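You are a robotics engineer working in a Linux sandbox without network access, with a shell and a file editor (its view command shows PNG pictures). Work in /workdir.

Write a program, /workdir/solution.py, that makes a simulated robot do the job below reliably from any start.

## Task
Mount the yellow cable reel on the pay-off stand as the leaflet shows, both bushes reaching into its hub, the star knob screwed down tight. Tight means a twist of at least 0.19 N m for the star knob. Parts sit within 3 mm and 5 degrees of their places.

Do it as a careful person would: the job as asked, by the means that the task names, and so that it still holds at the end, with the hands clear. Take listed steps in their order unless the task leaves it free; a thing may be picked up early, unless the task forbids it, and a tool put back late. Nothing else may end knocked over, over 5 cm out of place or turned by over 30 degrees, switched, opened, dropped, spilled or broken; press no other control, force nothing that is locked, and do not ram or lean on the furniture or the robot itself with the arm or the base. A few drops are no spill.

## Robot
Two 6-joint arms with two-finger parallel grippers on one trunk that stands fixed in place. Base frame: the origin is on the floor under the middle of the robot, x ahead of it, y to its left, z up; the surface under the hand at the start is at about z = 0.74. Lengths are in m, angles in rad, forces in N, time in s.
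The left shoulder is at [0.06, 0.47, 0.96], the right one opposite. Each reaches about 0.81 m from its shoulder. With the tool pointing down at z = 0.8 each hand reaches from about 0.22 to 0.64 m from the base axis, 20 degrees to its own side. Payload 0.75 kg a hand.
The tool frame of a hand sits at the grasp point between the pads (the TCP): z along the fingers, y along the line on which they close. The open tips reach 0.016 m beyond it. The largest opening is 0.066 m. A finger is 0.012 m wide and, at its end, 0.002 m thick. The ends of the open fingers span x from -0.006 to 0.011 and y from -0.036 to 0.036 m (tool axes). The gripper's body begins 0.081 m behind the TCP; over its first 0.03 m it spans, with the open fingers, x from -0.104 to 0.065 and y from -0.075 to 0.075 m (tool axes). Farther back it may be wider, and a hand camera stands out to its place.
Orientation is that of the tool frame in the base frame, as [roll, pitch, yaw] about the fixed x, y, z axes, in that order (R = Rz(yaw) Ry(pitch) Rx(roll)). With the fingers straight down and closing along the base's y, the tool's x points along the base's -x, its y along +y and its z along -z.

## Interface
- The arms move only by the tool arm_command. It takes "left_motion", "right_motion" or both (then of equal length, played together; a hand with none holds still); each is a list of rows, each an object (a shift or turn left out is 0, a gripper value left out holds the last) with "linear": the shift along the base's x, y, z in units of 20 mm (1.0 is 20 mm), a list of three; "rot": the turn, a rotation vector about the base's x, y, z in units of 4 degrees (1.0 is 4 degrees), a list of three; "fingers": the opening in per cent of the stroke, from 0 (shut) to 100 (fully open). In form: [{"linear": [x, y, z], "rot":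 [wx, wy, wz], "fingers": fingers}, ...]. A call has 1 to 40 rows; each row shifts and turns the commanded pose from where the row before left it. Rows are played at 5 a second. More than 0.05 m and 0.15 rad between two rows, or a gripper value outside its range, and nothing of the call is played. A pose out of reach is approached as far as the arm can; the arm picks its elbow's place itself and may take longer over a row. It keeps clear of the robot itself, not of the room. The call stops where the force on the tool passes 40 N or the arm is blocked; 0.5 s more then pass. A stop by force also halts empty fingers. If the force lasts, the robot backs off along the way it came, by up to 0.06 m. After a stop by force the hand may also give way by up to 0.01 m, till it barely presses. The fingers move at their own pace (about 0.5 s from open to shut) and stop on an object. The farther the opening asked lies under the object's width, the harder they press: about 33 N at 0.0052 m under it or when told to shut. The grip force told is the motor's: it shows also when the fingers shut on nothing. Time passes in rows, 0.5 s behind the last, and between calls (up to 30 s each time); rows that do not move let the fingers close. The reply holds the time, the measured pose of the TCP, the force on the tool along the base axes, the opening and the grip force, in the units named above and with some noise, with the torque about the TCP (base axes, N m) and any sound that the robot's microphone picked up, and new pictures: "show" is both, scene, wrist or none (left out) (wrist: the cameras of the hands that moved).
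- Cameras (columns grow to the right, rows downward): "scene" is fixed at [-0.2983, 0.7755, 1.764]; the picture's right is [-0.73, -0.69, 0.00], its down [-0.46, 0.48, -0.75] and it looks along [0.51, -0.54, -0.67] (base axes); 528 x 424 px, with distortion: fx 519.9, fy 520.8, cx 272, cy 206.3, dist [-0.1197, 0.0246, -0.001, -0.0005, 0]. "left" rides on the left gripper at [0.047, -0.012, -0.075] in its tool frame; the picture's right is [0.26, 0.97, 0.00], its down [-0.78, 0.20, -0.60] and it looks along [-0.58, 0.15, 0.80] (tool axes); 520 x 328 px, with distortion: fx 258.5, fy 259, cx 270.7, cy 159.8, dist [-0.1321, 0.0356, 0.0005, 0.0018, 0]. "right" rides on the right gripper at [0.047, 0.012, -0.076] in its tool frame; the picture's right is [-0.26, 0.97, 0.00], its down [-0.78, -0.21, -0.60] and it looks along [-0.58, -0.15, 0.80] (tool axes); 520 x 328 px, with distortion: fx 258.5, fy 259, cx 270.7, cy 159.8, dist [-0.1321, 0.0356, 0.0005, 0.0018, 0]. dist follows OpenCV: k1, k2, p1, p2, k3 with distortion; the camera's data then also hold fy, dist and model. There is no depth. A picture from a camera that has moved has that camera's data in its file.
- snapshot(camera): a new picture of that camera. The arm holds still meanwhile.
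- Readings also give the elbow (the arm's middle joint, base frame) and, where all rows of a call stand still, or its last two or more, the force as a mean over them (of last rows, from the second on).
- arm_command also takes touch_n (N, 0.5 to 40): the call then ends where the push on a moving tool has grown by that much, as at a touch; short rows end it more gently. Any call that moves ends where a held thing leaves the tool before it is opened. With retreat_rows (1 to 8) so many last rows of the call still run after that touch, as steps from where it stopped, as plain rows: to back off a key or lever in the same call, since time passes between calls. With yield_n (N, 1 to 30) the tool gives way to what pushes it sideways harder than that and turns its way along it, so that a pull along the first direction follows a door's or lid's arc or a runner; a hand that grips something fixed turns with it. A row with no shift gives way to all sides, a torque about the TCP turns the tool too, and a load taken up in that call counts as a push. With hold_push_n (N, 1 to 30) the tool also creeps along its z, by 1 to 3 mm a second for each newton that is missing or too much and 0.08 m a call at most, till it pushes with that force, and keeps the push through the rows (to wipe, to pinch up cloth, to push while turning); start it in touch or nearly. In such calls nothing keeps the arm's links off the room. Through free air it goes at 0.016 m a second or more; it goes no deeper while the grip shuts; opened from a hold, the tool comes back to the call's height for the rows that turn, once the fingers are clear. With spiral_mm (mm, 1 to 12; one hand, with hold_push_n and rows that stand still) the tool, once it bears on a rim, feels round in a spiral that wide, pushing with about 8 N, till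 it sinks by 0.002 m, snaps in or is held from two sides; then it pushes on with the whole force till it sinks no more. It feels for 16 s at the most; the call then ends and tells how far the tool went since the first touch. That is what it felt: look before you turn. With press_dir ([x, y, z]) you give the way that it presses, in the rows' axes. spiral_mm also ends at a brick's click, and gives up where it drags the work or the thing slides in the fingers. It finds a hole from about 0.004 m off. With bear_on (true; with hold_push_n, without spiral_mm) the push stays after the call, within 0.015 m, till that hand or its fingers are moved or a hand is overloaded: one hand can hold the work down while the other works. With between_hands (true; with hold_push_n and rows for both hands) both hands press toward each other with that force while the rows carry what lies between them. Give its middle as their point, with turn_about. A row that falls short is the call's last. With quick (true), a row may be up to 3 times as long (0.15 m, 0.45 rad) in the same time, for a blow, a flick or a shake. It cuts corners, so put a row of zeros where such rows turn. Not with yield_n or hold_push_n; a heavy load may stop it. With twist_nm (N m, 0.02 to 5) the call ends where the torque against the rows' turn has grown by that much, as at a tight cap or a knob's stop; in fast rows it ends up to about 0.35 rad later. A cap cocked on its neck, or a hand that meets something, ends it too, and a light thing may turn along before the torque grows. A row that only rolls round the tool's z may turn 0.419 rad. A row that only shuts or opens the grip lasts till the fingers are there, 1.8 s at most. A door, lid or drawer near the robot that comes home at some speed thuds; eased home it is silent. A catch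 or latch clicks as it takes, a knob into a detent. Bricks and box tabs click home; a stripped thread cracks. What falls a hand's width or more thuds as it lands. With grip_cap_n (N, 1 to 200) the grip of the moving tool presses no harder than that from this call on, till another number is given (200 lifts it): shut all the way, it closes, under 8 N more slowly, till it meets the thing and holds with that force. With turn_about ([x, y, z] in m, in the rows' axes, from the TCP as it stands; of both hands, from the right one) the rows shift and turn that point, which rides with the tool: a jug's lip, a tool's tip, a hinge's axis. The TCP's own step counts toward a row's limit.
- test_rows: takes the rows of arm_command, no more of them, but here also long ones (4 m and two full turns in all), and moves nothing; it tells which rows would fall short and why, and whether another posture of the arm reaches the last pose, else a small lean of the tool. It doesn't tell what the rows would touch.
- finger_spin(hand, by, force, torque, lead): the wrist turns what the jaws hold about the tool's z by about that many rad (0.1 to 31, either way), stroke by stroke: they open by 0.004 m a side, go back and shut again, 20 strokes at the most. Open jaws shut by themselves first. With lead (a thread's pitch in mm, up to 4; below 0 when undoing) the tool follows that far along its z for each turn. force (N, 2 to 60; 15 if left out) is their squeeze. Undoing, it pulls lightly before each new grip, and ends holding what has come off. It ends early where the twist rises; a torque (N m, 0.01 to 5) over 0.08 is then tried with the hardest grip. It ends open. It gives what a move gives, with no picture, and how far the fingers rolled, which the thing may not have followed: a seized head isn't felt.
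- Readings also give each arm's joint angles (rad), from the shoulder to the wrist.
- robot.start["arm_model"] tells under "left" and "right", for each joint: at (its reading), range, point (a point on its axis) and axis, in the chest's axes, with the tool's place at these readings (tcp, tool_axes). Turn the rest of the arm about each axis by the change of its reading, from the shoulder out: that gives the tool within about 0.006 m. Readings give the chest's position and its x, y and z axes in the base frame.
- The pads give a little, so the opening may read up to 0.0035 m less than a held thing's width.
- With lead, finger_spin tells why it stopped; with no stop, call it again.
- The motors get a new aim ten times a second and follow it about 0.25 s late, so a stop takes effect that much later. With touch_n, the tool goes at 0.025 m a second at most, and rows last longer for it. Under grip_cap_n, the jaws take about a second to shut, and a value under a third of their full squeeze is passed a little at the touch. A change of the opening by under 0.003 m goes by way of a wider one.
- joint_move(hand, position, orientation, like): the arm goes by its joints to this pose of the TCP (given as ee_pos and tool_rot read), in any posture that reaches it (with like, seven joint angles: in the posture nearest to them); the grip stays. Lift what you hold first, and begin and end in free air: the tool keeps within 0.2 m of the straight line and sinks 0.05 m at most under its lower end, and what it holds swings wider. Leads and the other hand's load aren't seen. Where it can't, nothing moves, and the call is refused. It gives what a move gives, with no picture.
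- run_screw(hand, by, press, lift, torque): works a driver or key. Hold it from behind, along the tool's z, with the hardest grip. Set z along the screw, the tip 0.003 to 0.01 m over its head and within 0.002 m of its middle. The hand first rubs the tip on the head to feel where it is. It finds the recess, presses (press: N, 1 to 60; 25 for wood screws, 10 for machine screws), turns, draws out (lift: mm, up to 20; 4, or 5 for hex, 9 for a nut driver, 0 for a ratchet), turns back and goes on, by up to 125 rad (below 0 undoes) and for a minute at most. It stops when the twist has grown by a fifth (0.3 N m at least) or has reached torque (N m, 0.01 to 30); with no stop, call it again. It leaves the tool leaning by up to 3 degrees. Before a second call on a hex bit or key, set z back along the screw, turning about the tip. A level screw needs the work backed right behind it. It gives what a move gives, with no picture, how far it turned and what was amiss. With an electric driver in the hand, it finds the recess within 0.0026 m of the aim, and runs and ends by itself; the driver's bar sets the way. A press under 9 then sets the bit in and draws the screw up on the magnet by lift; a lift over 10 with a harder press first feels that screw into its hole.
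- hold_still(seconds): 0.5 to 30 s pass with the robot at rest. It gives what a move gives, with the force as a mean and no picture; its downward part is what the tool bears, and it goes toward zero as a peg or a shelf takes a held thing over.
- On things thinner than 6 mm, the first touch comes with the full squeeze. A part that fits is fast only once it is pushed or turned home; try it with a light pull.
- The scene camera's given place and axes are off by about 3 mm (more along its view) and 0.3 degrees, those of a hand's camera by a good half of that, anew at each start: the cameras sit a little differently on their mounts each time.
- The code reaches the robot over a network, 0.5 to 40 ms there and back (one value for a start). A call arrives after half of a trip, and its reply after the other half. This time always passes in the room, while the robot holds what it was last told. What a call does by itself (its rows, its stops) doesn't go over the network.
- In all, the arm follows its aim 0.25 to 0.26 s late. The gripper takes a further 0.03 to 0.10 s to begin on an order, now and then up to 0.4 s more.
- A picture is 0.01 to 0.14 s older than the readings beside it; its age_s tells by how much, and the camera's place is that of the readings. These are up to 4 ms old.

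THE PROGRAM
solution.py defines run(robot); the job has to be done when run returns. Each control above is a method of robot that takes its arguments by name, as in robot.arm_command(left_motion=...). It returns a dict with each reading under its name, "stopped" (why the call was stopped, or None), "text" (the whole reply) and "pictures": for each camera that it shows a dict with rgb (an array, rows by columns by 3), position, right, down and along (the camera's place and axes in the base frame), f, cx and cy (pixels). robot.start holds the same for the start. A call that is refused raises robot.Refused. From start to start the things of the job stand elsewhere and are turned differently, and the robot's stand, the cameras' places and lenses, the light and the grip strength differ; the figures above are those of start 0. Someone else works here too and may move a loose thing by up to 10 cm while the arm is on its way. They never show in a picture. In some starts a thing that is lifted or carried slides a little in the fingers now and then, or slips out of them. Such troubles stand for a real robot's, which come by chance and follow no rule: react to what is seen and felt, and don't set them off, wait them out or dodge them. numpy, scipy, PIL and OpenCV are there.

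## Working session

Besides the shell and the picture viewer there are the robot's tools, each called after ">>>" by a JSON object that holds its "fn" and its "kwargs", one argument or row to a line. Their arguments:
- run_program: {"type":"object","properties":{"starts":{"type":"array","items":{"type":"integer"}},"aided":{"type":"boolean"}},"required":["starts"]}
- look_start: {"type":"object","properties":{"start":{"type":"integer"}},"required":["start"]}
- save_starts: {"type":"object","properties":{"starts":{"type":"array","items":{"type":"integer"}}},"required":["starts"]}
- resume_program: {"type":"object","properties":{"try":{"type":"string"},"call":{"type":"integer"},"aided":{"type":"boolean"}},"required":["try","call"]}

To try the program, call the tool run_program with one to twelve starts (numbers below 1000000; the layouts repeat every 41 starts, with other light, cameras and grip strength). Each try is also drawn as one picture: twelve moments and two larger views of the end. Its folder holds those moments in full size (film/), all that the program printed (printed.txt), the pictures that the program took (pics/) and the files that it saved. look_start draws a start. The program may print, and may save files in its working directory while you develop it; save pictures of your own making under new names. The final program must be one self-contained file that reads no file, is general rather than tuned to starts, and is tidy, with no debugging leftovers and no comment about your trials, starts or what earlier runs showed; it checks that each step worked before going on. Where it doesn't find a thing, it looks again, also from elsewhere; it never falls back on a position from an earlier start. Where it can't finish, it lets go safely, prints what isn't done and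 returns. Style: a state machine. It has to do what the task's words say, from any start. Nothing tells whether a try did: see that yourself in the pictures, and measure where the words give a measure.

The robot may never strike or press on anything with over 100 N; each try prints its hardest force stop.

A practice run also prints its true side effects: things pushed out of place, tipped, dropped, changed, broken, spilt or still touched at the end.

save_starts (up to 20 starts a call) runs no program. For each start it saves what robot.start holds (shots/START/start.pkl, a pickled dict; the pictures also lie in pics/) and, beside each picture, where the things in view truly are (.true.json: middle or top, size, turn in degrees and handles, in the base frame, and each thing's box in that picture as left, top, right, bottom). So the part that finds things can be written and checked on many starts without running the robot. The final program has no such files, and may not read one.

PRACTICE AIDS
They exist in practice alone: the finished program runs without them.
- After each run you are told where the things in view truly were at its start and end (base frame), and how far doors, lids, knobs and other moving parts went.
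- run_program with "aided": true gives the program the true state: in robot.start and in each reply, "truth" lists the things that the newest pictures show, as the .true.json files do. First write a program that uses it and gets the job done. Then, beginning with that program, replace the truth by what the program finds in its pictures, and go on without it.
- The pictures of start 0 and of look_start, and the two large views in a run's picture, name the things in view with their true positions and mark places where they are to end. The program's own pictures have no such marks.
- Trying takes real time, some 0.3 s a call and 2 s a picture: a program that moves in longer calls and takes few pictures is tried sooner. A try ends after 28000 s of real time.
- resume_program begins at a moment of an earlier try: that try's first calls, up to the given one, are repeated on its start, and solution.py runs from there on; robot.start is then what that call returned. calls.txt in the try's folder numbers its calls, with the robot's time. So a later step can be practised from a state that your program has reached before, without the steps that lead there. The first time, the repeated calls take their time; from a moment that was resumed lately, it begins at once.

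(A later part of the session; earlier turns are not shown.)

```bash
cat /tmp/bash_jobs.1000/a2e6bd8bc1f6/stdout | tail -60; cat /tmp/bash_jobs.1000/a2e6bd8bc1f6/rc; ps aux | grep python | head; cd /workdir; ls; wc -l src/*.py dev.py exp.py
```

```text
 1 L5/40/g17 | L15/0/g22 | L5/0/g73 | R35/-30/g17 | R35/-30/g32 | R35/44/g27 | l 0 120 t3.9
 2 R30/-30/g23 | R30/-40/g46 | L45/-40/g62 | R30/40/g16 | R30/-30/g30 | R30/-9/g43 | r 30 45 t4.5
 3 R30/-30/g36 | R30/-30/g34 | L25/0/g88>(0.34,0.00)R35/-20/g72 | R30/30/g16 | R30/-50/g40 | R30/-28/g43 | r 30 45 t7.2
 4 L15/20/g15 | R20/0/g61 | L20/-20/g95 | R20/-20/g39 | R20/-40/g55 | R20/19/g20 | l 10 75 t3.6
 5 R0/0/g43>(0.30,-0.06)L10/0/g21 | R0/0/g85>(0.30,-0.06)L15/0/g33 | L15/0/g99 | L15/50/g15 | R0/0/g72>(0.30,0.00)L15/0/g62 | R30/-12/g43>(0.30,0.00)L15/-12/g62 | l 5 75 t8.0
 6 R0/0/g75>(0.30,0.00)L20/0/g51 | R15/0/g44>(0.30,0.00)L25/0/g53 | L25/-20/g88 | L35/0/g38 | R0/0/g80>(0.30,0.00)L20/0/g54 | R40/8/g15>(0.30,0.00)L25/-12/g51 | l 25 60 t11.8
 7 R35/-50/g28 | L10/0/g38 | L10/0/g82 | R35/-40/g38 | R35/-30/g19 | R35/43/g35 | l 0 120 t4.0
 8 L15/30/g16 | R0/0/g56>(0.30,0.00)L15/0/g59 | L15/0/g86 | R0/0/g44>(0.30,0.00)L15/0/g56 | L15/0/g23 | R10/-2/g71>(0.30,0.00)L15/-12/g65 | l 5 75 t11.3
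 9 R5/0/g69>(0.22,0.00)L0/0/g36 | L20/0/g14 | star knobL15/17/g12>(0.22,0.05)L0/0/g85 | R45/40/g22 | R45/-30/g16 | L0/-6/g30 | l 0 120 t12.3
10 R0/0/g70>(0.30,0.00)L20/0/g51 | R0/0/g76>(0.30,0.00)L25/0/g53 | L25/-20/g88 | R20/0/g24>(0.30,0.00)L25/0/g54 | L40/0/g24 | L35/22/g16 | l 25 60 t9.6
11 R35/-50/g28 | L5/-10/g14 | L5/0/g67 | R35/-30/g38 | R35/-30/g32 | R35/-58/g35 | l 0 120 t3.9
12 R35/40/g11 | R35/20/g19 | L10/0/g99 | R35/-50/g38 | R35/-30/g32 | L5/8/g12 | l 0 120 t3.5
13 R10/-40/g64 | R10/0/g50 | L30/-30/g80 | R10/0/g45 | R10/0/g13 | R10/12/g71 | r 0 120 t3.5
14 R35/-30/g15 | R35/-60/g38 | L5/0/g99 | R35/-40/g38 | R35/-20/g21 | L5/-7/g27 | l 0 120 t4.7
15 R10/0/g32 | R10/-20/g74 | L0/0/g99>(0.25,0.08)R35/-10/g72 | R10/0/g24 | R10/60/g13 | R10/48/g18 | r 0 120 t7.7
16 R10/-50/g18 | R10/20/g13 | L0/0/g99>(0.25,0.08)R35/-10/g72 | R30/70/g6 | R10/0/g68 | R10/-14/g45 | r 0 120 t8.0
17 R20/0/g29 | R20/0/g45 | L40/-40/g67 | R20/0/g40 | R20/20/g19 | R20/44/g58 | r 20 60 t1.9
18 R20/-40/g41 | R25/50/g16 | L0/0/g99>(0.31,0.05)R30/0/g76 | R25/0/g54 | R20/-40/g55 | R25/-36/g26 | r 25 60 t12.9
agent     1367  0.0  0.0   4320  2688 ?        S    21:20   0:00 grep python
a.py
b.py
build.sh
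c.py
cal1.pkl
cal1.py
cal2.py
cal3.py
d1.py
d2.py
d3.py
d4.py
dev.py
dev_old.py
dims.py
exp.py
exp_knob.py
exp_reel.py
exp_stack.py
fin1.py
fin2.py
fr1.py
fr2.py
fr3.py
fr4.py
geo.py
lay.pkl
lay.py
lib0.py
mont.py
pics
r1.py
r2.py
r3.py
r4.py
rooms.pkl
runs
shots
solution.py
src
start0
t2.py
t3.py
t4.py
t5.py
t6.py
t7.py
t8.py
t9.py
t_core.py
tl.py
v.py
view
   89 src/10_base.py
  191 src/20_view.py
  172 src/30_shapes.py
  222 src/40_find.py
  247 src/50_arm.py
  352 src/60_plan.py
  533 src/70_job.py
   97 dev.py
    1 exp.py
 1904 totalcat: /tmp/bash_jobs.1000/a2e6bd8bc1f6/rc: No such file or directory
```

```bash
cd /workdir; cat src/10_base.py src/20_view.py src/30_shapes.py
```

```text
from collections import namedtuple
from functools import partial
from itertools import islice, product, takewhile

import cv2
import numpy as np
from scipy.ndimage import gaussian_filter1d

MM = 1e-3
DEG = np.pi / 180
UP = np.array([0.0, 0.0, 1.0])
TABLE_Z = 0.74


# ---------------------------------------------------------------- poses

def rotation(vector):
    return cv2.Rodrigues(np.asarray(vector, float))[0]


def rotation_vector(matrix):
    skew = 0.5 * (matrix - matrix.T)[[2, 0, 1], [1, 2, 0]]
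    sine, cosine = np.linalg.norm(skew), 0.5 * (np.trace(matrix) - 1)
    if cosine < -0.99:
        return cv2.Rodrigues(np.ascontiguousarray(matrix))[0].ravel()
    return skew * np.arctan2(sine, cosine) / max(sine, 1e-12)


def make_pose(position=(0, 0, 0), axes=np.eye(3)):
    """A 4 x 4 pose; the axes (columns) are made exactly orthonormal."""
    u, _, v = np.linalg.svd(axes)
    pose = np.eye(4)
    pose[:3, :3], pose[:3, 3] = u @ v, position
    return pose


def upright(position, yaw=0.0):
    return make_pose(position, rotation(UP * yaw))


def inverse(pose):
    return np.linalg.inv(pose)


def apply(pose, points):
    return np.asarray(points) @ pose[:3, :3].T + pose[:3, 3]


def nudged(pose, step):
    """The pose turned by step[:3] about its own origin and shifted by step[3:]."""
    out = pose.copy()
    out[:3, :3] = rotation(step[:3]) @ pose[:3, :3]
    out[:3, 3] += step[3:]
    return out


def raised(pose, height):
    return nudged(pose, np.r_[0, 0, 0, 0, 0, height])


def step_between(start, goal):
    """The step with nudged(start, step) == goal."""
    return np.r_[rotation_vector(goal[:3, :3] @ start[:3, :3].T), goal[:3, 3] - start[:3, 3]]


def yaw_of(pose):
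    return np.arctan2(pose[1, 0], pose[0, 0])


def tilt_of(pose):
    return np.arccos(np.clip(pose[2, 2], -1, 1))


def wrapped(angle, period=2 * np.pi):
    return (angle + period / 2) % period - period / 2


def heading(angle):
    return np.stack([np.cos(angle), np.sin(angle), 0 * angle], -1)


def level_distance(a, b):
    return np.linalg.norm((np.asarray(a)[..., :2] - np.asarray(b)[..., :2]), axis=-1)


def tool_axes(yaw, lean=0.0):
    """Fingers down, then leaning so that they point toward the heading yaw."""
    return rotation(UP * yaw) @ rotation([0, -lean, 0]) @ np.diag([-1.0, 1.0, -1.0])


# ---------------------------------------------------------------- pictures

def camera_pose(picture):
    axes = np.array([picture["right"], picture["down"], picture["along"]], float).T
    return make_pose(picture["position"], axes)


class View:
    """A picture with the pose of its camera and, on a hand, of the fingers in it."""

    def __init__(self, picture, pose, tool=None, opening=0.0):
        self.rgb = np.asarray(picture["rgb"], np.float32)
        self.focal = np.array([picture["f"], picture.get("fy", picture["f"])])
        self.centre = np.array([picture["cx"], picture["cy"]])
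        self.dist = np.array(picture.get("dist", np.zeros(5)), float)
        self.size = np.array(self.rgb.shape[1::-1])
        self.pose, self.tool, self.opening = pose, tool, opening
        self.slope_maps = {}

    @property
    def eye(self):
        return self.pose[:3, 3]

    def project(self, points):
        """Pixels of base-frame points; those behind or far beside the lens land outside."""
        local = (points - self.eye) @ self.pose[:3, :3]
        depth = np.maximum(local[..., 2], 1e-4)
        x, y = np.clip(local[..., 0] / depth, -2, 2), np.clip(local[..., 1] / depth, -2, 2)
        k1, k2, p1, p2, k3 = self.dist
        r = x * x + y * y
        gain = 1 + r * (k1 + r * (k2 + r * k3))
        bent = np.stack([x * gain + 2 * p1 * x * y + p2 * (r + 2 * x * x),
                         y * gain + 2 * p2 * x * y + p1 * (r + 2 * y * y)], -1)
        return bent * self.focal + self.centre

    def shows(self, points, margin=2 * MM):
        """Which points lie inside the picture and are not behind the hand's own fingers."""
        pixels = self.project(points)
        seen = np.all((pixels > 3) & (pixels < self.size - 4), -1)
        if self.tool is not None:
            to_tool = inverse(self.tool)
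            seen &= ~behind_fingers(apply(to_tool, self.eye), apply(to_tool, points),
                                    self.opening, margin)
        return seen

    def clear_pixels(self):
        """1 at the pixels that show the room, 0 at those on or near the hand's own fingers."""
        width, height = self.size
        grid = np.stack(np.meshgrid(np.arange(1.5, width, 4), np.arange(1.5, height, 4)), -1)
        rays = cv2.undistortPoints(((grid - self.centre) / self.focal).reshape(-1, 1, 2), np.eye(3), self.dist)
        points = apply(self.pose, 0.3 * np.dstack([rays, np.ones((len(rays), 1))]))
        clear = self.shows(points, 3 * MM).reshape(grid.shape[:2])
        return cv2.resize(clear.astype(np.float32), (width, height))

    def colours(self, pixels):
        """Interpolated colours at a 2-D array of pixels."""
        return cv2.remap(self.rgb, pixels.astype(np.float32), None, cv2.INTER_LINEAR,
                         borderMode=cv2.BORDER_REPLICATE)

    def normals(self, points, tangents):
        """Pixels of outline points, and unit vectors along and across the outline there."""
        pixels = self.project(points)
        along = self.project(points + tangents * 0.1 * MM) - pixels
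        along /= np.maximum(np.linalg.norm(along, axis=-1, keepdims=True), 1e-9)
        return pixels, along, along[..., ::-1] * [-1, 1]

    def strengths(self, pixels, across, signal, blur):
        """How sharply the colour changes across an outline, at a 2-D array of pixels."""
        if blur not in self.slope_maps:
            smooth = cv2.GaussianBlur(self.rgb, (0, 0), blur)
            level = (smooth.mean(2, keepdims=True) + 30) / blur
            self.slope_maps[blur] = [np.gradient(smooth, axis=axis) / level for axis in (1, 0)]
        pixels = pixels.astype(np.float32)
        slope = sum(cv2.remap(slopes, pixels, None, cv2.INTER_LINEAR) * across[:, [k]].astype(np.float32)
                    for k, slopes in enumerate(self.slope_maps[blur]))
        return np.where(signal.any(1), -np.einsum("npc,pc->np", slope, signal),
                        np.sqrt(np.einsum("npc,npc->np", slope, slope) / 3))

    def edges(self, points, tangents, span, signal):
        """Search across the outline, span pixels each way: edge pixels, normals, strengths.

        signal holds for each point the weights of the colour mix that falls toward the
        outside of the outline; with all three zero any change of colour counts.
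        """
        pixels, along, across = self.normals(points, tangents)
        offsets = np.arange(-span - 2, span + 2.01, 0.5)
        line = pixels[:, None] + offsets[:, None] * across[:, None]
        profile = sum(self.colours(line + k * along[:, None]) for k in (-1, 0, 1)) / 3
        slope = gaussian_filter1d(profile, 1.4, axis=1, order=1) * 2
        strength = np.where(signal.any(1)[:, None], -(slope * signal[:, None]).sum(2),
                            np.linalg.norm(slope, axis=2) / np.sqrt(3))
        peaks = (strength >= np.roll(strength, 1, 1)) & (strength > np.roll(strength, -1, 1))
        merit = np.maximum(strength, 0) ** 0.7 * peaks * (1 - 0.6 * (offsets / (span + 1)) ** 2)
        best = merit[:, 3:-3].argmax(1) + 3
        row = np.arange(len(best))
        a, b, c = (strength[row, best + k] for k in (-1, 0, 1))
        found = offsets[best] + 0.5 * np.clip((a - c) / (2 * (a - 2 * b + c) - 1e-9), -1, 1)
        contrast = b * peaks[row, best] / (profile[row, best].mean(1) + 30)
        return pixels + found[:, None] * across, across, contrast


# A finger as a convex wedge: rows (normal, offset) in the tool frame, y from its inner face.
FINGER_WEDGE = np.array([[0, -1, 0, 0.0], [0, 0, 1, 16 * MM], [-0.965, 0, 0.262, 5.3 * MM],
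                         [0.950, 0, 0.313, 13.5 * MM], [0, 0.925, 0.38, 8.7 * MM]])


def behind_fingers(eye, points, opening, margin):
    """Whether the lines of sight from eye to the points (tool frame) pass through a finger."""
    hidden = np.zeros(points.shape[:-1], bool)
    for side in (1, -1):
        start = eye * [1, side, 1] - [0, opening / 2, 0]
        sight = (points - eye) * [1, side, 1]
        room = FINGER_WEDGE[:, 3] + margin - FINGER_WEDGE[:, :3] @ start
        rate = sight @ FINGER_WEDGE[:, :3].T
        limit = room / np.where(np.abs(rate) < 1e-9, 1e-9, rate)
        enter = np.where(rate < 0, limit, 0).max(-1)
        leave = np.where(rate >= 0, limit, 1).min(-1)
        hidden |= np.maximum(enter, 0) < np.minimum(leave, 1)
    return hidden


class Fit:
    """Where an outline lies in a picture, how sure that is, and how much of it has edges."""

    def __init__(self, pose, information=np.zeros((6, 6)), support=0.0, count=0):
        self.pose, self.information, self.support, self.count = pose, information, support, count

    @property
    def position(self):
        return self.pose[:3, 3]


def align(view, shape, guess, spread, spans, hidden=None, bearing=0.0):
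    """Pull a shape's outline onto the picture's edges, searching spans pixels wide in turn.

    spread is how far the six parts of the pose may be expected to lie from the guess, with x
    toward the bearing; hidden(points) tells outline points that other things cover.
    """
    turn = np.kron(np.eye(2), rotation(UP * bearing))
    prior = turn @ np.diag(1 / np.asarray(spread, float) ** 2) @ turn.T
    pose = guess
    for span in spans:
        local, tangents, signal = shape.outline(apply(inverse(pose), view.eye))
        seen = view.shows(apply(pose, local), shape.margin)
        if hidden is not None:
            seen &= ~hidden(apply(pose, local))
        if seen.sum() < 8:
            return Fit(guess)
        local = local[seen]
        found, across, contrast = view.edges(apply(pose, local), tangents[seen] @ pose[:3, :3].T,
                                             span, signal[seen])
        trust = np.clip(contrast / shape.contrast - 0.5, 0, 1)

        def misses(place):
            return ((view.project(apply(place, local)) - found) * across).sum(1)

        miss = misses(pose)
        slopes = np.array([misses(nudged(pose, e * 1e-6)) - miss for e in np.eye(6)]).T / 1e-6
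        step, offset = np.zeros(6), step_between(guess, pose)
        for scale in np.array([1.0, 0.6, 0.4, 0.3, 0.3]) * span:
            weight = trust / (1 + ((miss + slopes @ step) / scale) ** 2) ** 2 / max(span / 3, 0.7) ** 2
            information = slopes.T @ (slopes * weight[:, None])
            step = -np.linalg.solve(information + prior, slopes.T @ (weight * miss) + prior @ offset)
        pose = nudged(pose, step)
    hits = trust * (np.abs(misses(pose)) < 1.0)
    return Fit(pose, information, hits.mean(), hits.sum())


def search(view, shape, guess, reach, hidden=None):
    """The pose, shifted in its own level plane by up to reach, whose outline meets most edges."""
    pixel = np.linalg.norm(guess[:3, 3] - view.eye) / view.focal[0]
    step = max(pixel, reach / 14)
    blur = round(max(0.8, 0.6 * step / pixel), 1)
    offsets = np.arange(-reach, reach + step / 2, step)
    shifts = np.stack(np.meshgrid(offsets, offsets, [0.0]), -1).reshape(-1, 3) @ guess[:3, :3].T
    best = (-np.inf, guess)
    for yaw in np.arange(0, shape.symmetry + 1e-9, 10 * DEG)[:6]:
        pose = guess @ upright([0, 0, 0], yaw)
        local, tangents, signal = shape.outline(apply(inverse(pose), view.eye))
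        points = apply(pose, local)
        seen = view.shows(points) if hidden is None else view.shows(points) & ~hidden(points)
        if seen.sum() < 8:
            continue
        across = view.normals(points[seen], tangents[seen] @ pose[:3, :3].T)[2]
        pixels = view.project(points[seen] + shifts[:, None])
        strength = np.maximum(view.strengths(pixels, across, signal[seen], blur), 0)
        score = (strength / (strength + shape.contrast)).mean(1)
        if score.max() > best[0]:
            best = (score.max(), nudged(pose, np.r_[0, 0, 0, shifts[score.argmax()]]))
    return best[1]

# ---------------------------------------------------------------- shapes

def ring(radius, height, count):
    """Points and tangents of a level circle, counter-clockwise from above."""
    angle = np.arange(count) * 2 * np.pi / count
    return heading(angle) * radius + UP * height, heading(angle + np.pi / 2)


def segment(start, end, count):
    start, end = np.array(start, float), np.array(end, float)
    share = (np.arange(count)[:, None] + 1) / (count + 1)
    return start + share * (end - start), np.tile((end - start) / np.linalg.norm(end - start), (count, 1))


def joined(pieces):
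    """One outline from pieces (points, tangents, signal)."""
    return (np.vstack([p[0] for p in pieces]), np.vstack([p[1] for p in pieces]),
            np.vstack([np.tile(p[2], (len(p[0]), 1)) for p in pieces]))


def outside(*excesses):
    """Distance from a convex solid, given how far a point lies beyond its square sets of faces."""
    excess = np.array(excesses)
    return np.linalg.norm(np.maximum(excess, 0), axis=0) + np.minimum(excess.max(0), 0)


ANY = np.zeros(3)
BRIGHT = np.ones(3) / 3
GREEN = np.array([-1.0, 1.0, 0.0])
RED = np.array([1.0, -1.0, 0.0])
COLD = np.array([-1.0, 0.0, 1.0])


class Stand:
    """The pay-off stand; its origin lies on the table under the spindle."""
    half, plate, collar, shoulder, top = 99.4 * MM, 10 * MM, 20 * MM, 130 * MM, 151 * MM
    margin, contrast = 2 * MM, 0.03

    def __init__(self, bare, signal):
        self.bare, self.signal = bare, signal

    def outline(self, eye):
        pieces = []
        for k in range(4):
            out, side = heading(k * np.pi / 2), heading((k + 1) * np.pi / 2)
            middle = out * self.half + UP * (0 if eye @ out > self.half + 3 * MM else self.plate)
            pieces.append((*segment(middle - side * 0.096, middle + side * 0.096, 36), self.signal))
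        if self.bare:
            pieces.append((*ring(29.8 * MM, self.collar, 40), ANY))
        return joined(pieces)


class Leaflet:
    """The leaflet on its easel; its origin is the middle of its front edge, x points behind it."""
    half, depth, height, lean = 210 * MM, 193 * MM, 265 * MM, 30 * DEG

    @classmethod
    def distance(cls, points):
        x, y, z = np.moveaxis(points, -1, 0)
        front = np.maximum(z * np.sin(cls.lean) - x * np.cos(cls.lean), z - cls.height)
        return outside(np.maximum(front, x - cls.depth), np.abs(y) - cls.half)


class Fingers:
    """The outer contour of both fingertips, in the tool frame."""
    margin, contrast = 0.0, 0.08
    lines = np.array([[(-21.0, 5.25, -40), (-1.06, -0.17, 15.95)],
                      [(-1.06, -0.17, 15.95), (8.44, -0.17, 15.95)],
                      [(8.44, 2.78, 15.95), (15.92, 17.39, -20)]]) * MM

    def __init__(self, opening):
        self.opening = opening

    def outline(self, eye):
        pieces = []
        for side in (1, -1):
            for line, count in zip((self.lines + [0, self.opening / 2, 0]) * [1, side, 1], (14, 5, 14)):
                pieces.append((*segment(*line[::-side], count), -BRIGHT))
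        return joined(pieces)


class Body:
    """A round part, made of tubes (inner radius, outer radius, bottom, top), all in mm.

    edges (radius, height, signal) are circles that show wherever they are in sight; rims are
    circles that show only against the background; face is the pair of radii between which its
    material shows from above. The origin is the middle of the underside.
    """
    margin, contrast = 1.5 * MM, 0.025
    symmetry = 0.0

    def __init__(self, material, face, tubes, edges, rims):
        self.material, self.face, self.tubes = material, np.array(face) * MM, np.array(tubes) * MM
        self.radius, self.height = self.tubes[:, 1].max(), self.tubes[:, 3].max()
        pieces = [(*self.circle(r * MM, z * MM), signal) for r, z, signal in [*edges, *rims]]
        self.curves = joined(pieces)
        self.is_rim = np.arange(len(self.curves[0])) >= sum(len(p[0]) for p in pieces[:len(edges)])

    def circle(self, radius, height):
        return ring(radius, height, int(24 + radius / MM))

    def distance_from_axis(self, points):
        return np.linalg.norm(points[..., :2], axis=-1)

    def contains(self, points, grow=0.0):
        r, z = self.distance_from_axis(points), points[..., 2]
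        inside = np.zeros(r.shape, bool)
        for inner, outer, bottom, top in self.tubes:
            inside |= (r > inner - grow) & (r < outer + grow) & (z > bottom - grow) & (z < top + grow)
        return inside

    def crossings(self, eye, points, grow):
        """Whether each line of sight meets the body before, and beyond, its point."""
        sight = eye - points
        length = np.linalg.norm(sight, axis=-1, keepdims=True)
        sight = sight / length
        nearest = ((UP * self.height / 2 - points) * sight).sum(-1, keepdims=True)
        way = nearest + np.linspace(-1, 1, 60) * (np.hypot(self.radius, self.height / 2) + abs(grow))
        inside = self.contains(points[..., None, :] + way[..., None] * sight[..., None, :], grow)
        return (inside & (way > 0) & (way < length)).any(-1), (inside & (way <= 0)).any(-1)

    def outline(self, eye):
        points, tangents, signal = self.curves
        before, beyond = self.crossings(eye, points, -0.3 * MM)
        seen = ~before & ~(beyond & self.is_rim)
        return points[seen], tangents[seen], signal[seen]


class StarBody(Body):
    """A body whose widest tube has six lobes, one of them along x."""
    symmetry = np.pi / 3
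    core, lobe = 17 * MM, 1.64 * MM

    def dent(self, points):
        angle = np.arctan2(points[..., 1], points[..., 0])
        return self.lobe * (1 - np.cos(6 * angle)) * (np.linalg.norm(points[..., :2], axis=-1) > self.core)

    def circle(self, radius, height):
        points = ring(radius, height, 72 if radius > self.core else 30)[0]
        points[:, :2] *= 1 - self.dent(points)[:, None] / radius
        tangents = np.roll(points, -1, 0) - np.roll(points, 1, 0)
        return points, tangents / np.linalg.norm(tangents, axis=1)[:, None]

    def distance_from_axis(self, points):
        return super().distance_from_axis(points) + self.dent(points)


class CoilBody(Body):
    """A spring: bare steel shows by its cold colour, along its sides too."""
    contrast = 0.012

    def outline(self, eye):
        side = heading(np.arctan2(eye[1], eye[0]) + np.pi / 2) * self.radius
        low, high = UP * 2 * MM, UP * (self.height - 2 * MM)
        flanks = [(*segment(side + low, side + high, 5), COLD), (*segment(high - side, low - side, 5), COLD)]
        pieces = [super().outline(eye)] + [joined(flanks)] * int(np.linalg.norm(eye[:2]) > 0.4 * eye[2])
        return tuple(np.vstack(column) for column in zip(*pieces))


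DISC = Body("cork", (11, 26), [(8.7, 28, 0, 9)], [(28, 9, ANY), (8.7, 9, ANY)], [(28, 0, ANY)])
NECK_UP_BUSH = Body("white", (11, 23), [(8.5, 26, 0, 9.8), (8.5, 14.1, 0, 21.5), (8.5, 13.1, 0, 24)],
                    [(26, 9.8, ANY), (8.5, 24, ANY), (13.1, 24, ANY), (14.1, 9.8, ANY)], [(26, 0, ANY)])
NECK_DOWN_BUSH = Body("white", (11, 23), [(8.5, 26, 14.4, 24), (8.5, 14.1, 0, 24)],
                      [(26, 24, ANY), (8.5, 24, ANY)], [(26, 14.4, ANY)])
REEL = Body("black", (0, 78),
            [(46, 82, 62, 66), (46, 70, 0, 66), (46, 82, 0, 4), (15.1, 46, 31.7, 34.3), (15.1, 18.8, 0, 66)],
            [(82, 62, ANY), (46, 66, ANY), (18.8, 66, ANY), (15.1, 66, ANY)], [(82, 66, ANY), (82, 0, ANY)])
SPRING = CoilBody("steel", (0, 12), [(10.3, 13.6, 3, 19), (10.3, 10.4, 0, 22)],
                  [(13.6, 19, COLD)], [(13.6, 3, COLD)])
KNOB = StarBody("red", (7, 20), [(5.35, 24.4, 10.2, 22.6), (5.35, 15, 0, 24)],
                [(5.35, 24, -BRIGHT)], [(24.4, 22.6, RED), (24.4, 10.2, RED)])
```

```bash
cd /workdir; cat src/40_find.py
```

```text
# ---------------------------------------------------------------- finding things

CELL = 2.5 * MM
MAP_X, MAP_Y = np.arange(0.10, 0.90 - CELL / 2, CELL), np.arange(-0.70, 0.70 - CELL / 2, CELL)


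def level_grid(xs, ys, height):
    return np.stack(np.meshgrid(xs, ys, [TABLE_Z + height], indexing="ij"), -1)[:, :, 0]


def ramp(value, zero, one):
    return np.clip((value - zero) / (one - zero), 0, 1)


def materials(view):
    """How much each pixel looks like each material, judged by its tint against the table's."""
    red, green, blue = cv2.split(np.log(view.rgb + 8))
    tints = cv2.merge([red - green, blue - green, (red + green + blue) / 3])
    probes = level_grid(np.arange(0.2, 0.66, 0.015), np.arange(-0.5, 0.5, 0.015), 0.0)
    columns, rows = view.project(probes[view.shows(probes)]).astype(int).T
    samples = tints[rows, columns]
    if len(samples) < 40:
        return None
    bright = samples[samples[:, 2] > np.percentile(samples[:, 2], 85) - 0.35]
    warm = bright[bright[:, 0] - bright[:, 1] > np.percentile(bright[:, 0] - bright[:, 1], 75) - 0.05]
    red, blue, light = cv2.split(tints - np.median(warm, 0))
    plain = ramp(np.abs(red + 0.04), 0.17, 0.11)
    glare = ramp(view.rgb.min(2), 244, 251)
    return {"table": ramp(np.hypot(red, blue), 0.07, 0.04) * ramp(light, -0.6, -0.4),
            "green": ramp(red, -0.14, -0.22) * ramp(light, -0.1, -0.25),
            "cork": ramp(blue, -0.09, -0.17) * ramp(red, 0.06, 0.14) * ramp(red, 0.5, 0.35),
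            "red": ramp(red, 0.3, 0.5) * ramp(blue, -0.15, -0.05),
            "white": np.maximum(ramp(blue - red, 0.04, 0.09) * ramp(light, -0.35, -0.15) * plain, glare),
            "steel": ramp(light, -0.1, -0.4) * ramp(blue - red, 0.0, 0.04) * plain,
            "black": ramp(light, -0.45, -0.7) * ramp(blue, 0.03, 0.09) * plain}


class Map:
    """The materials in some pictures, each laid onto the level plane where it is expected."""
    heights = {"table": 0, "green": 10, "cork": 9, "red": 22, "white": 16, "steel": 12, "black": 64}

    def __init__(self, views):
        shape = (len(MAP_X), len(MAP_Y))
        sums = {name: np.zeros((*shape, 2), np.float32) for name in self.heights}
        coarse = [axis.reshape(-1, 4).mean(1) for axis in (MAP_X, MAP_Y)]
        for view in views:
            found, clear = materials(view), view.clear_pixels()
            for name, share in (found or {}).items():
                points = level_grid(*coarse, self.heights[name] * MM)
                sight = view.eye - points
                sharpness = (0.3 * sight[..., 2] / (sight * sight).sum(-1)) ** 3
                pixels = cv2.resize(view.project(points).astype(np.float32), shape[::-1])
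                sharpness = cv2.resize(sharpness.astype(np.float32), shape[::-1])
                laid = cv2.remap(cv2.merge([share * clear, clear]), pixels, None, cv2.INTER_LINEAR)
                sums[name] += laid * sharpness[..., None]
        self.share = {name: both[..., 0] / (both[..., 1] + 0.003) for name, both in sums.items()}
        self.seen = {name: both[..., 1] / (both[..., 1] + 0.003) for name, both in sums.items()}
        self.ground = np.minimum(self.share["table"] + self.share["green"], 1)

    @staticmethod
    def mean(layer, region, reach):
        """For each cell, the layer's mean over the offsets (x, y) at which region holds."""
        ticks = np.arange(-round(reach / CELL), round(reach / CELL) + 1) * CELL
        kernel = region(*np.meshgrid(ticks, ticks, indexing="ij")).astype(np.float32)
        return cv2.filter2D(layer, -1, kernel / kernel.sum(), borderType=cv2.BORDER_CONSTANT)

    def ring_mean(self, layer, inner, outer):
        return self.mean(layer, lambda x, y: (np.hypot(x, y) >= inner) & (np.hypot(x, y) <= outer), outer)

    def box_mean(self, layer, yaw, xs, ys):
        """The mean over a turned box that spans xs and, on either side, ys."""
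        def region(x, y):
            along, across = x * np.cos(yaw) + y * np.sin(yaw), np.abs(y * np.cos(yaw) - x * np.sin(yaw))
            return (along >= xs[0]) & (along <= xs[1]) & (across >= ys[0]) & (across <= ys[1])
        return self.mean(layer, region, np.hypot(np.abs(xs).max(), ys[1]))

    @staticmethod
    def peak(score, yaw=0.0):
        i, j = np.unravel_index(score.argmax(), score.shape)
        return score[i, j], upright([MAP_X[i], MAP_Y[j], TABLE_Z], yaw)

    def stand(self):
        """The rough pose of the green square plate, or None."""
        evidence = 2 * self.share["green"] - self.seen["green"]

        def best_at(yaw):
            inner, outer = Stand.half, Stand.half + 0.03
            fill, whole = (self.box_mean(evidence, yaw, (-half, half), (0, half)) for half in (inner, outer))
            spill = (whole * outer ** 2 - fill * inner ** 2) / (outer ** 2 - inner ** 2)
            return self.peak(np.minimum(fill, -1.5 * spill) + 0.3 * (fill - spill), yaw)

        score, pose = max(map(best_at, np.arange(-45, 45, 7.5) * DEG), key=lambda found: found[0])
        return pose if score > 0.55 else None

    def leaflet(self):
        """The pose of the leaflet, from the table in front of it and beside it, or None."""
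        def best_at(yaw):
            front = self.box_mean(self.ground, yaw, (-0.03, 0), (0, Leaflet.half))
            foot = self.box_mean(self.ground, yaw, (0, 0.03), (0, Leaflet.half))
            sides = self.box_mean(self.ground, yaw, (0, 0.03), (Leaflet.half, Leaflet.half + 0.03))
            paper = self.box_mean(self.share["white"], yaw, (0, 0.05), (0, Leaflet.half))
            return self.peak((front - foot + 0.6 * sides) * ramp(paper, 0.1, 0.3), yaw)

        pose = upright([0, 0, 0])
        for turns in (np.arange(-36, 37, 6), np.arange(-3, 4, 1.5)):
            score, pose = max(map(best_at, yaw_of(pose) + turns * DEG), key=lambda found: found[0])
        return pose if score > 0.7 else None

    def table_top(self):
        """The cells within the outline of the table, as far as it was seen."""
        bare = cv2.morphologyEx((self.share["table"] > 0.7).astype(np.uint8), cv2.MORPH_OPEN, np.ones((5, 5)))
        outlines = cv2.findContours(bare, cv2.RETR_EXTERNAL, cv2.CHAIN_APPROX_SIMPLE)[0]
        large = [outline for outline in outlines if cv2.contourArea(outline) * CELL ** 2 > 0.03]
        if large:
            cv2.fillConvexPoly(bare, cv2.convexHull(np.vstack(large)), 2)
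        return cv2.erode((bare == 2).astype(np.uint8), np.ones((9, 9))) > 0

    def spots(self, body, free, count=3):
        """The likeliest poses of a body among the free cells, each with its score."""
        share = self.share[body.material]
        around = 1.3 * body.radius + np.array([3, 10]) * MM
        score = self.ring_mean(share, *body.face) - self.ring_mean(share, *around)
        ground = self.ring_mean(self.ground, *around) / (self.ring_mean(self.seen["table"], *around) + 0.01)
        score, spots = score * free * ramp(ground, 0.2, 0.7), []
        for _ in range(count):
            spots.append(self.peak(score))
            score = score * (level_distance(level_grid(MAP_X, MAP_Y, 0.0), spots[-1][1][:3, 3]) > 1.5 * body.radius)
        return spots


def locate(view, body, guess, reach, hidden=None):
    """Fit a body that stands upright within reach of the guess."""
    pose = search(view, body, guess, reach, hidden)
    if reach > 8 * MM:
        pose = search(view, body, pose, 3 * MM, hidden)
    spread = [0.3 * DEG, 0.3 * DEG, 0.1 if body.symmetry else 1e-4, 3 * MM, 3 * MM, 1.5 * MM]
    return align(view, body, pose, spread, (2, 1.5, 1.5), hidden)


def confirm(views, body, guess):
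    """The body's pose near the guess and its outline's support, from the three best views of it."""
    rim = apply(guess, ring(body.radius, body.height, 12)[0])
    worth = [view.shows(rim).mean() ** 3 / np.linalg.norm(view.eye - guess[:3, 3]) for view in views]
    fits = [locate(views[k], body, guess, 8 * MM + 0.1 * body.radius)
            for k in np.argsort(worth)[::-1][:3] if worth[k] > 0.5 * max(worth)]
    if not fits:
        return guess, 0.0
    return max(fits, key=lambda fit: fit.count).pose, np.mean([fit.support for fit in fits])


def fit_stand(view, guess, bare=True, rough=False, hidden=None):
    """The stand's pose as it appears in this picture, or None."""
    spread = [(1.5 if bare else 0.3) * DEG] * 3 + [6 * MM] * 3
    wide = [6 * DEG] * 3 + [0.03] * 3 if rough else spread
    fit = align(view, Stand(bare, GREEN), guess, wide, (20, 14, 9, 6, 4, 2.5) if rough else (8, 5, 3), hidden)
    if fit.support > 0.45:
        start = fit.pose if bare else nudged(guess, np.r_[0, 0, 0, fit.position - guess[:3, 3]])
        fit = align(view, Stand(bare, GREEN - 0.7 * BRIGHT), start, spread, (3, 2, 1.5, 1.5), hidden)
    return fit if fit.support > 0.55 and fit.count > 40 else None


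def spring_seated(view, seat):
    """Whether both low flanks of the spring cover the smooth face of the bush in this pose."""
    toward = np.arctan2(*(view.eye - seat[:3, 3])[1::-1])

    def brightness(turns, radius, heights):
        points = seat[:3, 3] + heading(toward + turns * DEG)[:, None] * radius + UP * heights[:, None] * MM
        return view.colours(view.project(points)).mean(2)

    flanks = [brightness(side * np.arange(55, 91, 5), 12.5 * MM, np.arange(1, 6.0)) for side in (1, -1)]
    faces = [brightness(side * np.arange(40, 101, 10), 20 * MM, np.zeros(1)) for side in (1, -1)]
    return all(np.abs(flank / np.median(face) - 1).mean() > 0.1 for flank, face in zip(flanks, faces))


class Calibration:
    """The stand's pose and both arms' errors, fitted to all sightings of the stand."""
    floor = np.diag(np.r_[[0.15 * DEG] * 3, [0.3 * MM] * 3] ** 2)

    def __init__(self, arms):
        self.arms, self.stand, self.sightings = arms, None, []

    def count(self, arm):
        return sum(sighting[0] is arm for sighting in self.sightings)

    def add(self, view, fit):
        """Take in a sighting and fit anew."""
        if self.stand is None:
            self.stand = upright([*fit.position[:2], TABLE_Z], yaw_of(fit.pose))
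        turn = yaw_of(self.stand) - yaw_of(fit.pose)
        seen = fit.pose @ upright([0, 0, 0], turn - wrapped(turn, np.pi / 2))
        spread = np.linalg.inv(fit.information + np.eye(6) * 10) + self.floor
        weight = np.linalg.cholesky(np.linalg.inv(spread)).T
        self.sightings.append((view.arm, view.joints, view.pose, seen, weight))
        self.refit()

    def refit(self):
        """Gauss-Newton steps over the stand's place and turn and the errors of both arms."""
        size = len(ERROR_SPREAD)

        def miss(sighting, x):
            arm, joints, assumed, seen, weight = sighting
            stand = nudged(self.stand, np.r_[0, 0, x[2], x[:2], 0])
            camera = arm.camera_at(joints, arm.errors + x[3:])
            return weight @ step_between(seen, assumed @ inverse(camera) @ stand)

        prior = np.r_[1, 1, 1, np.tile(1 / ERROR_SPREAD ** 2, len(self.arms))]
        for _ in range(3):
            normal = np.diag(prior)
            pull = -prior * np.concatenate([np.zeros(3)] + [arm.errors for arm in self.arms])
            for sighting in self.sightings:
                now = miss(sighting, np.zeros(3 + size))
                slopes = np.array([miss(sighting, e * 1e-6) - now for e in np.eye(3 + size)]).T / 1e-6
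                own = np.r_[0:3, 3 + size * self.arms.index(sighting[0]) + np.arange(size)]
                trust = 1 / np.sqrt(1 + now @ now / 30)
                normal[np.ix_(own, own)] += trust * slopes.T @ slopes
                pull[own] -= trust * slopes.T @ now
            step = np.linalg.solve(normal, pull)
            self.stand = nudged(self.stand, np.r_[0, 0, step[2], step[:2], 0])
            for arm, change in zip(self.arms, step[3:].reshape(-1, size)):
                arm.errors = arm.errors + change
```

```bash
cd /workdir; cat src/50_arm.py
```

```text
# ---------------------------------------------------------------- arms

class Trouble(Exception):
    """A step did not come out as planned."""


class Chain:
    """The six joints of an arm, from the model that the robot gives."""

    def __init__(self, model, chest):
        self.used = [i for i, axis in enumerate(model["axis"]) if np.linalg.norm(axis) > 0.5]
        axes = np.array(model["axis"])[self.used] @ chest[:3, :3].T
        self.axes = axes / np.linalg.norm(axes, axis=1)[:, None]
        self.points = apply(chest, np.array(model["point"])[self.used])
        self.at = np.array(model["at"])[self.used]
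        self.home = chest @ make_pose(model["tcp"], np.array(model["tool_axes"]).T)
        self.low, self.high = np.array(model["range"])[self.used].T
        self.shoulder = self.points[1]

    def forward(self, joints):
        """The tool's pose and the Jacobian (turn, then shift) at these joint angles."""
        turn, shift = np.eye(3), np.zeros(3)
        axes, points = np.empty((6, 3)), np.empty((6, 3))
        for i, change in enumerate(joints - self.at):
            axes[i], points[i] = turn @ self.axes[i], turn @ self.points[i] + shift
            turn = turn @ rotation(self.axes[i] * change)
            shift = points[i] - turn @ self.points[i]
        pose = np.eye(4)
        pose[:3, :3], pose[:3, 3] = turn @ self.home[:3, :3], turn @ self.home[:3, 3] + shift
        return pose, np.vstack([axes.T, np.cross(axes, pose[:3, 3] - points).T])

    def solve(self, goal, joints):
        """Joint angles near the given ones that reach the goal, or None."""
        for _ in range(30):
            pose, jacobian = self.forward(joints)
            miss = step_between(pose, goal)
            if np.abs(miss).max() < 1e-6:
                return joints
            step = np.linalg.solve(jacobian.T @ jacobian + 1e-7 * np.eye(6), jacobian.T @ miss)
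            joints = joints + step * min(1.0, 0.4 / np.abs(step).max())
            joints[2] = max(joints[2], ELBOW_STRAIGHT + 0.01)
        return None


ELBOW_STRAIGHT = 0.197
# Friction holds each joint back from its command by about this much.
DEAD_BAND = np.array([0.10, 0.75, 0.40, 0.12, 0.15, 0.14]) * DEG
# How far off the readings may be: joints, camera turn and shift, foot of the arm.
ERROR_SPREAD = np.r_[np.array([2, 1, 1, 3, 3, 2]) * DEG, [0.3 * DEG] * 3, [0.7 * MM] * 3, [3 * MM] * 3]
FULL_OPENING = 66 * MM
ROW_TIME, ROW_SHIFT, ROW_TURN = 0.2, 0.049, 0.148
PATH_TURN = 0.13


def rows_for(step):
    """The fewest equal rows that make this turn and shift."""
    count = int(max(np.linalg.norm(step[:3]) / ROW_TURN, np.linalg.norm(step[3:]) / ROW_SHIFT)) + 1
    return [{"linear": (step[3:] / count / 0.02).tolist(), "rot": (step[:3] / count / (4 * DEG)).tolist()}] * count


def line(start, goal, speed):
    """Poses, one a row, that lead straight to the goal at about this speed (m/s)."""
    step = step_between(start, goal)
    count = int(max(np.linalg.norm(step[3:]) / (speed * ROW_TIME), np.linalg.norm(step[:3]) / PATH_TURN)) + 1
    return [nudged(start, step * (k + 1) / count) for k in range(count)]


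def finger_row(opening):
    return {"fingers": 100 * min(opening / FULL_OPENING, 1.0)}


class HandView(View):
    """A picture from a hand, with the readings that go with it."""

    def __init__(self, picture, arm):
        super().__init__(picture, None, opening=arm.opening)
        self.arm, self.joints = arm, arm.joints
        self.place()

    def place(self):
        """Put the camera where the present calibration has it."""
        self.pose = self.arm.camera_at(self.joints, self.arm.errors)
        self.tool = self.arm.tool_at(self.joints, self.arm.errors)

    def shift(self, correction):
        self.pose, self.tool = correction @ self.pose, correction @ self.tool


class Arm:
    """One arm. All poses are true ones: the readings corrected by the estimated errors."""

    def __init__(self, robot, side):
        self.robot, self.side = robot, side
        start = robot.start
        chest = make_pose(start["chest position"], np.array(start["chest axes"]).T)
        self.chain = Chain(start["arm_model"][side], chest)
        self.errors = np.zeros(len(ERROR_SPREAD))
        self.take(start)
        self.aim = self.joints
        self.told_mount = inverse(self.chain.forward(self.joints)[0]) @ camera_pose(start["pictures"][side])
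        self.mount_information = np.eye(3) / (2 * MM) ** 2
        self.mount_shift = np.zeros(3)
        self.measure_mount(start["pictures"][side])
        # Where a part held over the spindle is seen to be, less where this arm has it.
        self.spindle_offset = np.zeros(3)
        self.laden = False

    def take(self, reply):
        """Store a reply's readings; the joints are refined from the finer tool pose."""
        roll, pitch, yaw = reply[self.side + "_tool_rot"]
        axes = rotation(UP * yaw) @ rotation([0, pitch, 0]) @ rotation([roll, 0, 0])
        told = np.array(reply[self.side + "_joint angles"])[self.chain.used]
        self.joints = self.refined(told, make_pose(reply[self.side + "_ee_pos"], axes))
        self.opening = reply[self.side + "_gripper_width"]
        self.force = np.array(reply[self.side + "_ft_force"])
        self.torque = np.array(reply[self.side + "_torque"])
        self.stopped = reply["stopped"]

    def refined(self, joints, told_pose):
        pose, jacobian = self.chain.forward(joints)
        weight = np.array([0.3, 0.3, 0.3, 1, 1, 1])
        a, b = jacobian * weight[:, None], step_between(pose, told_pose) * weight
        return joints + np.linalg.solve(a.T @ a + 1e-4 * np.eye(6), a.T @ b)

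    def tool_at(self, joints, errors):
        return nudged(self.chain.forward(joints + errors[:6])[0], np.r_[0, 0, 0, errors[12:]])

    def camera_at(self, joints, errors):
        mount = nudged(self.told_mount, errors[6:12] + np.r_[0, 0, 0, self.mount_shift])
        return self.tool_at(joints, errors) @ mount

    @property
    def pose(self):
        return self.tool_at(self.joints, self.errors)

    def joints_for(self, goal, near):
        """The joint readings at which the tool is truly at the goal, or None."""
        joints = self.chain.solve(nudged(goal, np.r_[0, 0, 0, -self.errors[12:]]), near + self.errors[:6])
        return None if joints is None else joints - self.errors[:6]

    def bearing(self, point):
        offset = np.asarray(point)[:2] - self.chain.shoulder[:2]
        return np.arctan2(offset[1], offset[0])

    def radius(self, points):
        return level_distance(points, self.chain.shoulder)

    def reaches(self, goal, bend=25 * DEG):
        """Whether the goal is reached with a bent elbow and the wrist clear of its limits."""
        wrist = apply(goal, [0, 0, -0.2])
        if not 0.2 < np.linalg.norm(wrist - self.chain.shoulder) < 0.61:
            return False
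        waist = self.bearing(wrist) * self.chain.axes[0, 2]
        roll = wrapped(yaw_of(goal) + np.pi - self.bearing(wrist))
        joints = self.joints_for(goal, np.array([waist, 0.4, 1.4, 0, 1.2, -roll * self.chain.axes[0, 2]]))
        return (joints is not None and joints[2] > ELBOW_STRAIGHT + bend and joints[4] > 0.3
                and abs(joints[3]) < 1.4 and np.all(joints > self.chain.low + 0.1)
                and np.all(joints < self.chain.high - 0.1))

    def command(self, rows, **options):
        self.take(self.robot.arm_command(**{self.side + "_motion": rows}, **options))
        if self.stopped or "hold_push_n" in options:
            self.aim = self.joints

    def follow(self, path, rest=0, fingers=None, free=True, **options):
        """Play tool poses, one a row, leading each joint by its dead band.

        In free air a stop is a trouble, and what the arm misses is made up for in its next
        move; against something (free is False) neither holds.
        """
        start, joints, aim = self.joints, self.joints, self.aim
        band = DEAD_BAND * [1, 1.35 if self.laden else 1, 1, 1, 1, 1]
        lag, sense = np.clip(aim - joints, -band, band), np.zeros(6)
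        rows = [] if fingers is None else [finger_row(fingers)]
        for goal in path:
            ahead = self.joints_for(goal, joints)
            if ahead is None:
                raise Trouble(f"the {self.side} hand cannot reach a pose on its way")
            sense = np.where(np.abs(ahead - joints) > 0.03 * DEG, np.sign(ahead - joints), sense)
            joints, before = ahead, self.chain.forward(aim)[0]
            aim = ahead + np.where(sense == 0, lag, sense * band)
            rows += rows_for(step_between(before, self.chain.forward(aim)[0]))
        rows += [{}] * rest
        for first in range(0, len(rows), 40):
            self.command(rows[first:first + 40], **options)
            if self.stopped and free:
                raise Trouble(f"the {self.side} arm was stopped: {self.stopped}")
            if self.stopped:
                return
        self.aim = aim
        if free:
            moved = self.joints - start
            lag = np.where(sense == 0, np.sign(moved), sense) * band
            held_back = np.clip(aim - self.joints, -band, band)
            self.aim = self.joints + np.where(np.abs(moved) > 0.1 * DEG, lag, held_back)

    def move(self, goal, speed, **options):
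        self.follow(line(self.pose, goal, speed), **options)

    def settle(self, goal, within, slack, held=np.eye(4), tries=5):
        """Correct until the tool, or the pose held in it, is within and slack of its goal.

        within counts sideways and slack in height. The shoulder and the elbow stick most,
        so they are left alone where the other joints will do; a laden shoulder is never raised.
        """
        allowed = np.r_[[1.2 * DEG] * 3, within, within, slack]
        weight = np.array([1, 1, 1, 3, 3, 1])
        for _ in range(tries):
            now = self.pose
            miss = step_between(now @ held, goal @ held) / allowed
            if max(np.linalg.norm(miss[:3]), np.linalg.norm(miss[3:5]), abs(miss[5])) < 1:
                return
            jacobian = self.chain.forward(self.joints + self.errors[:6])[1]
            jacobian[3:] += np.cross(jacobian[:3].T, now[:3, :3] @ held[:3, 3]).T
            jacobian = jacobian / allowed[:, None]
            for used in ([0, 3, 4, 5], [0, 2, 3, 4, 5], [0, 1, 2, 3, 4, 5]):
                step = np.zeros(6)
                step[used] = np.linalg.lstsq(jacobian[:, used] * weight[:, None], miss * weight, rcond=None)[0]
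                if step[1] >= 0 or not self.laden:
                    change = step
                if np.abs(miss - jacobian @ change).max() < 0.6:
                    break
            self.follow([self.tool_at(self.joints + 0.8 * change, self.errors)], rest=1)

    def grip(self, opening, **options):
        self.command([finger_row(opening)], **options)

    def look(self):
        """A picture from this hand at rest."""
        reply = self.robot.arm_command(**{self.side + "_motion": [{}]}, show="wrist")
        self.take(reply)
        picture = reply["pictures"].get(self.side) or self.robot.snapshot(camera=self.side)["pictures"][self.side]
        if self.opening > FULL_OPENING - 2 * MM:
            self.measure_mount(picture)
        return HandView(picture, self)

    def measure_mount(self, picture):
        """Find how the camera sits on its mount from the open fingers in its picture."""
        view = View(picture, nudged(self.told_mount, np.r_[0, 0, 0, self.mount_shift]))
        known = np.trace(self.mount_information) > 1e8
        spans = (2.5, 1.5) if known else (16, 10, 6, 3, 1.5)
        fit = align(view, Fingers(self.opening), np.eye(4), [1e-6] * 3 + [3 * MM] * 3, spans)
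        if fit.support > 0.6:
            self.mount_information += fit.information[3:, 3:]
            self.mount_shift -= np.linalg.solve(self.mount_information, fit.information[3:, 3:] @ fit.position)
```

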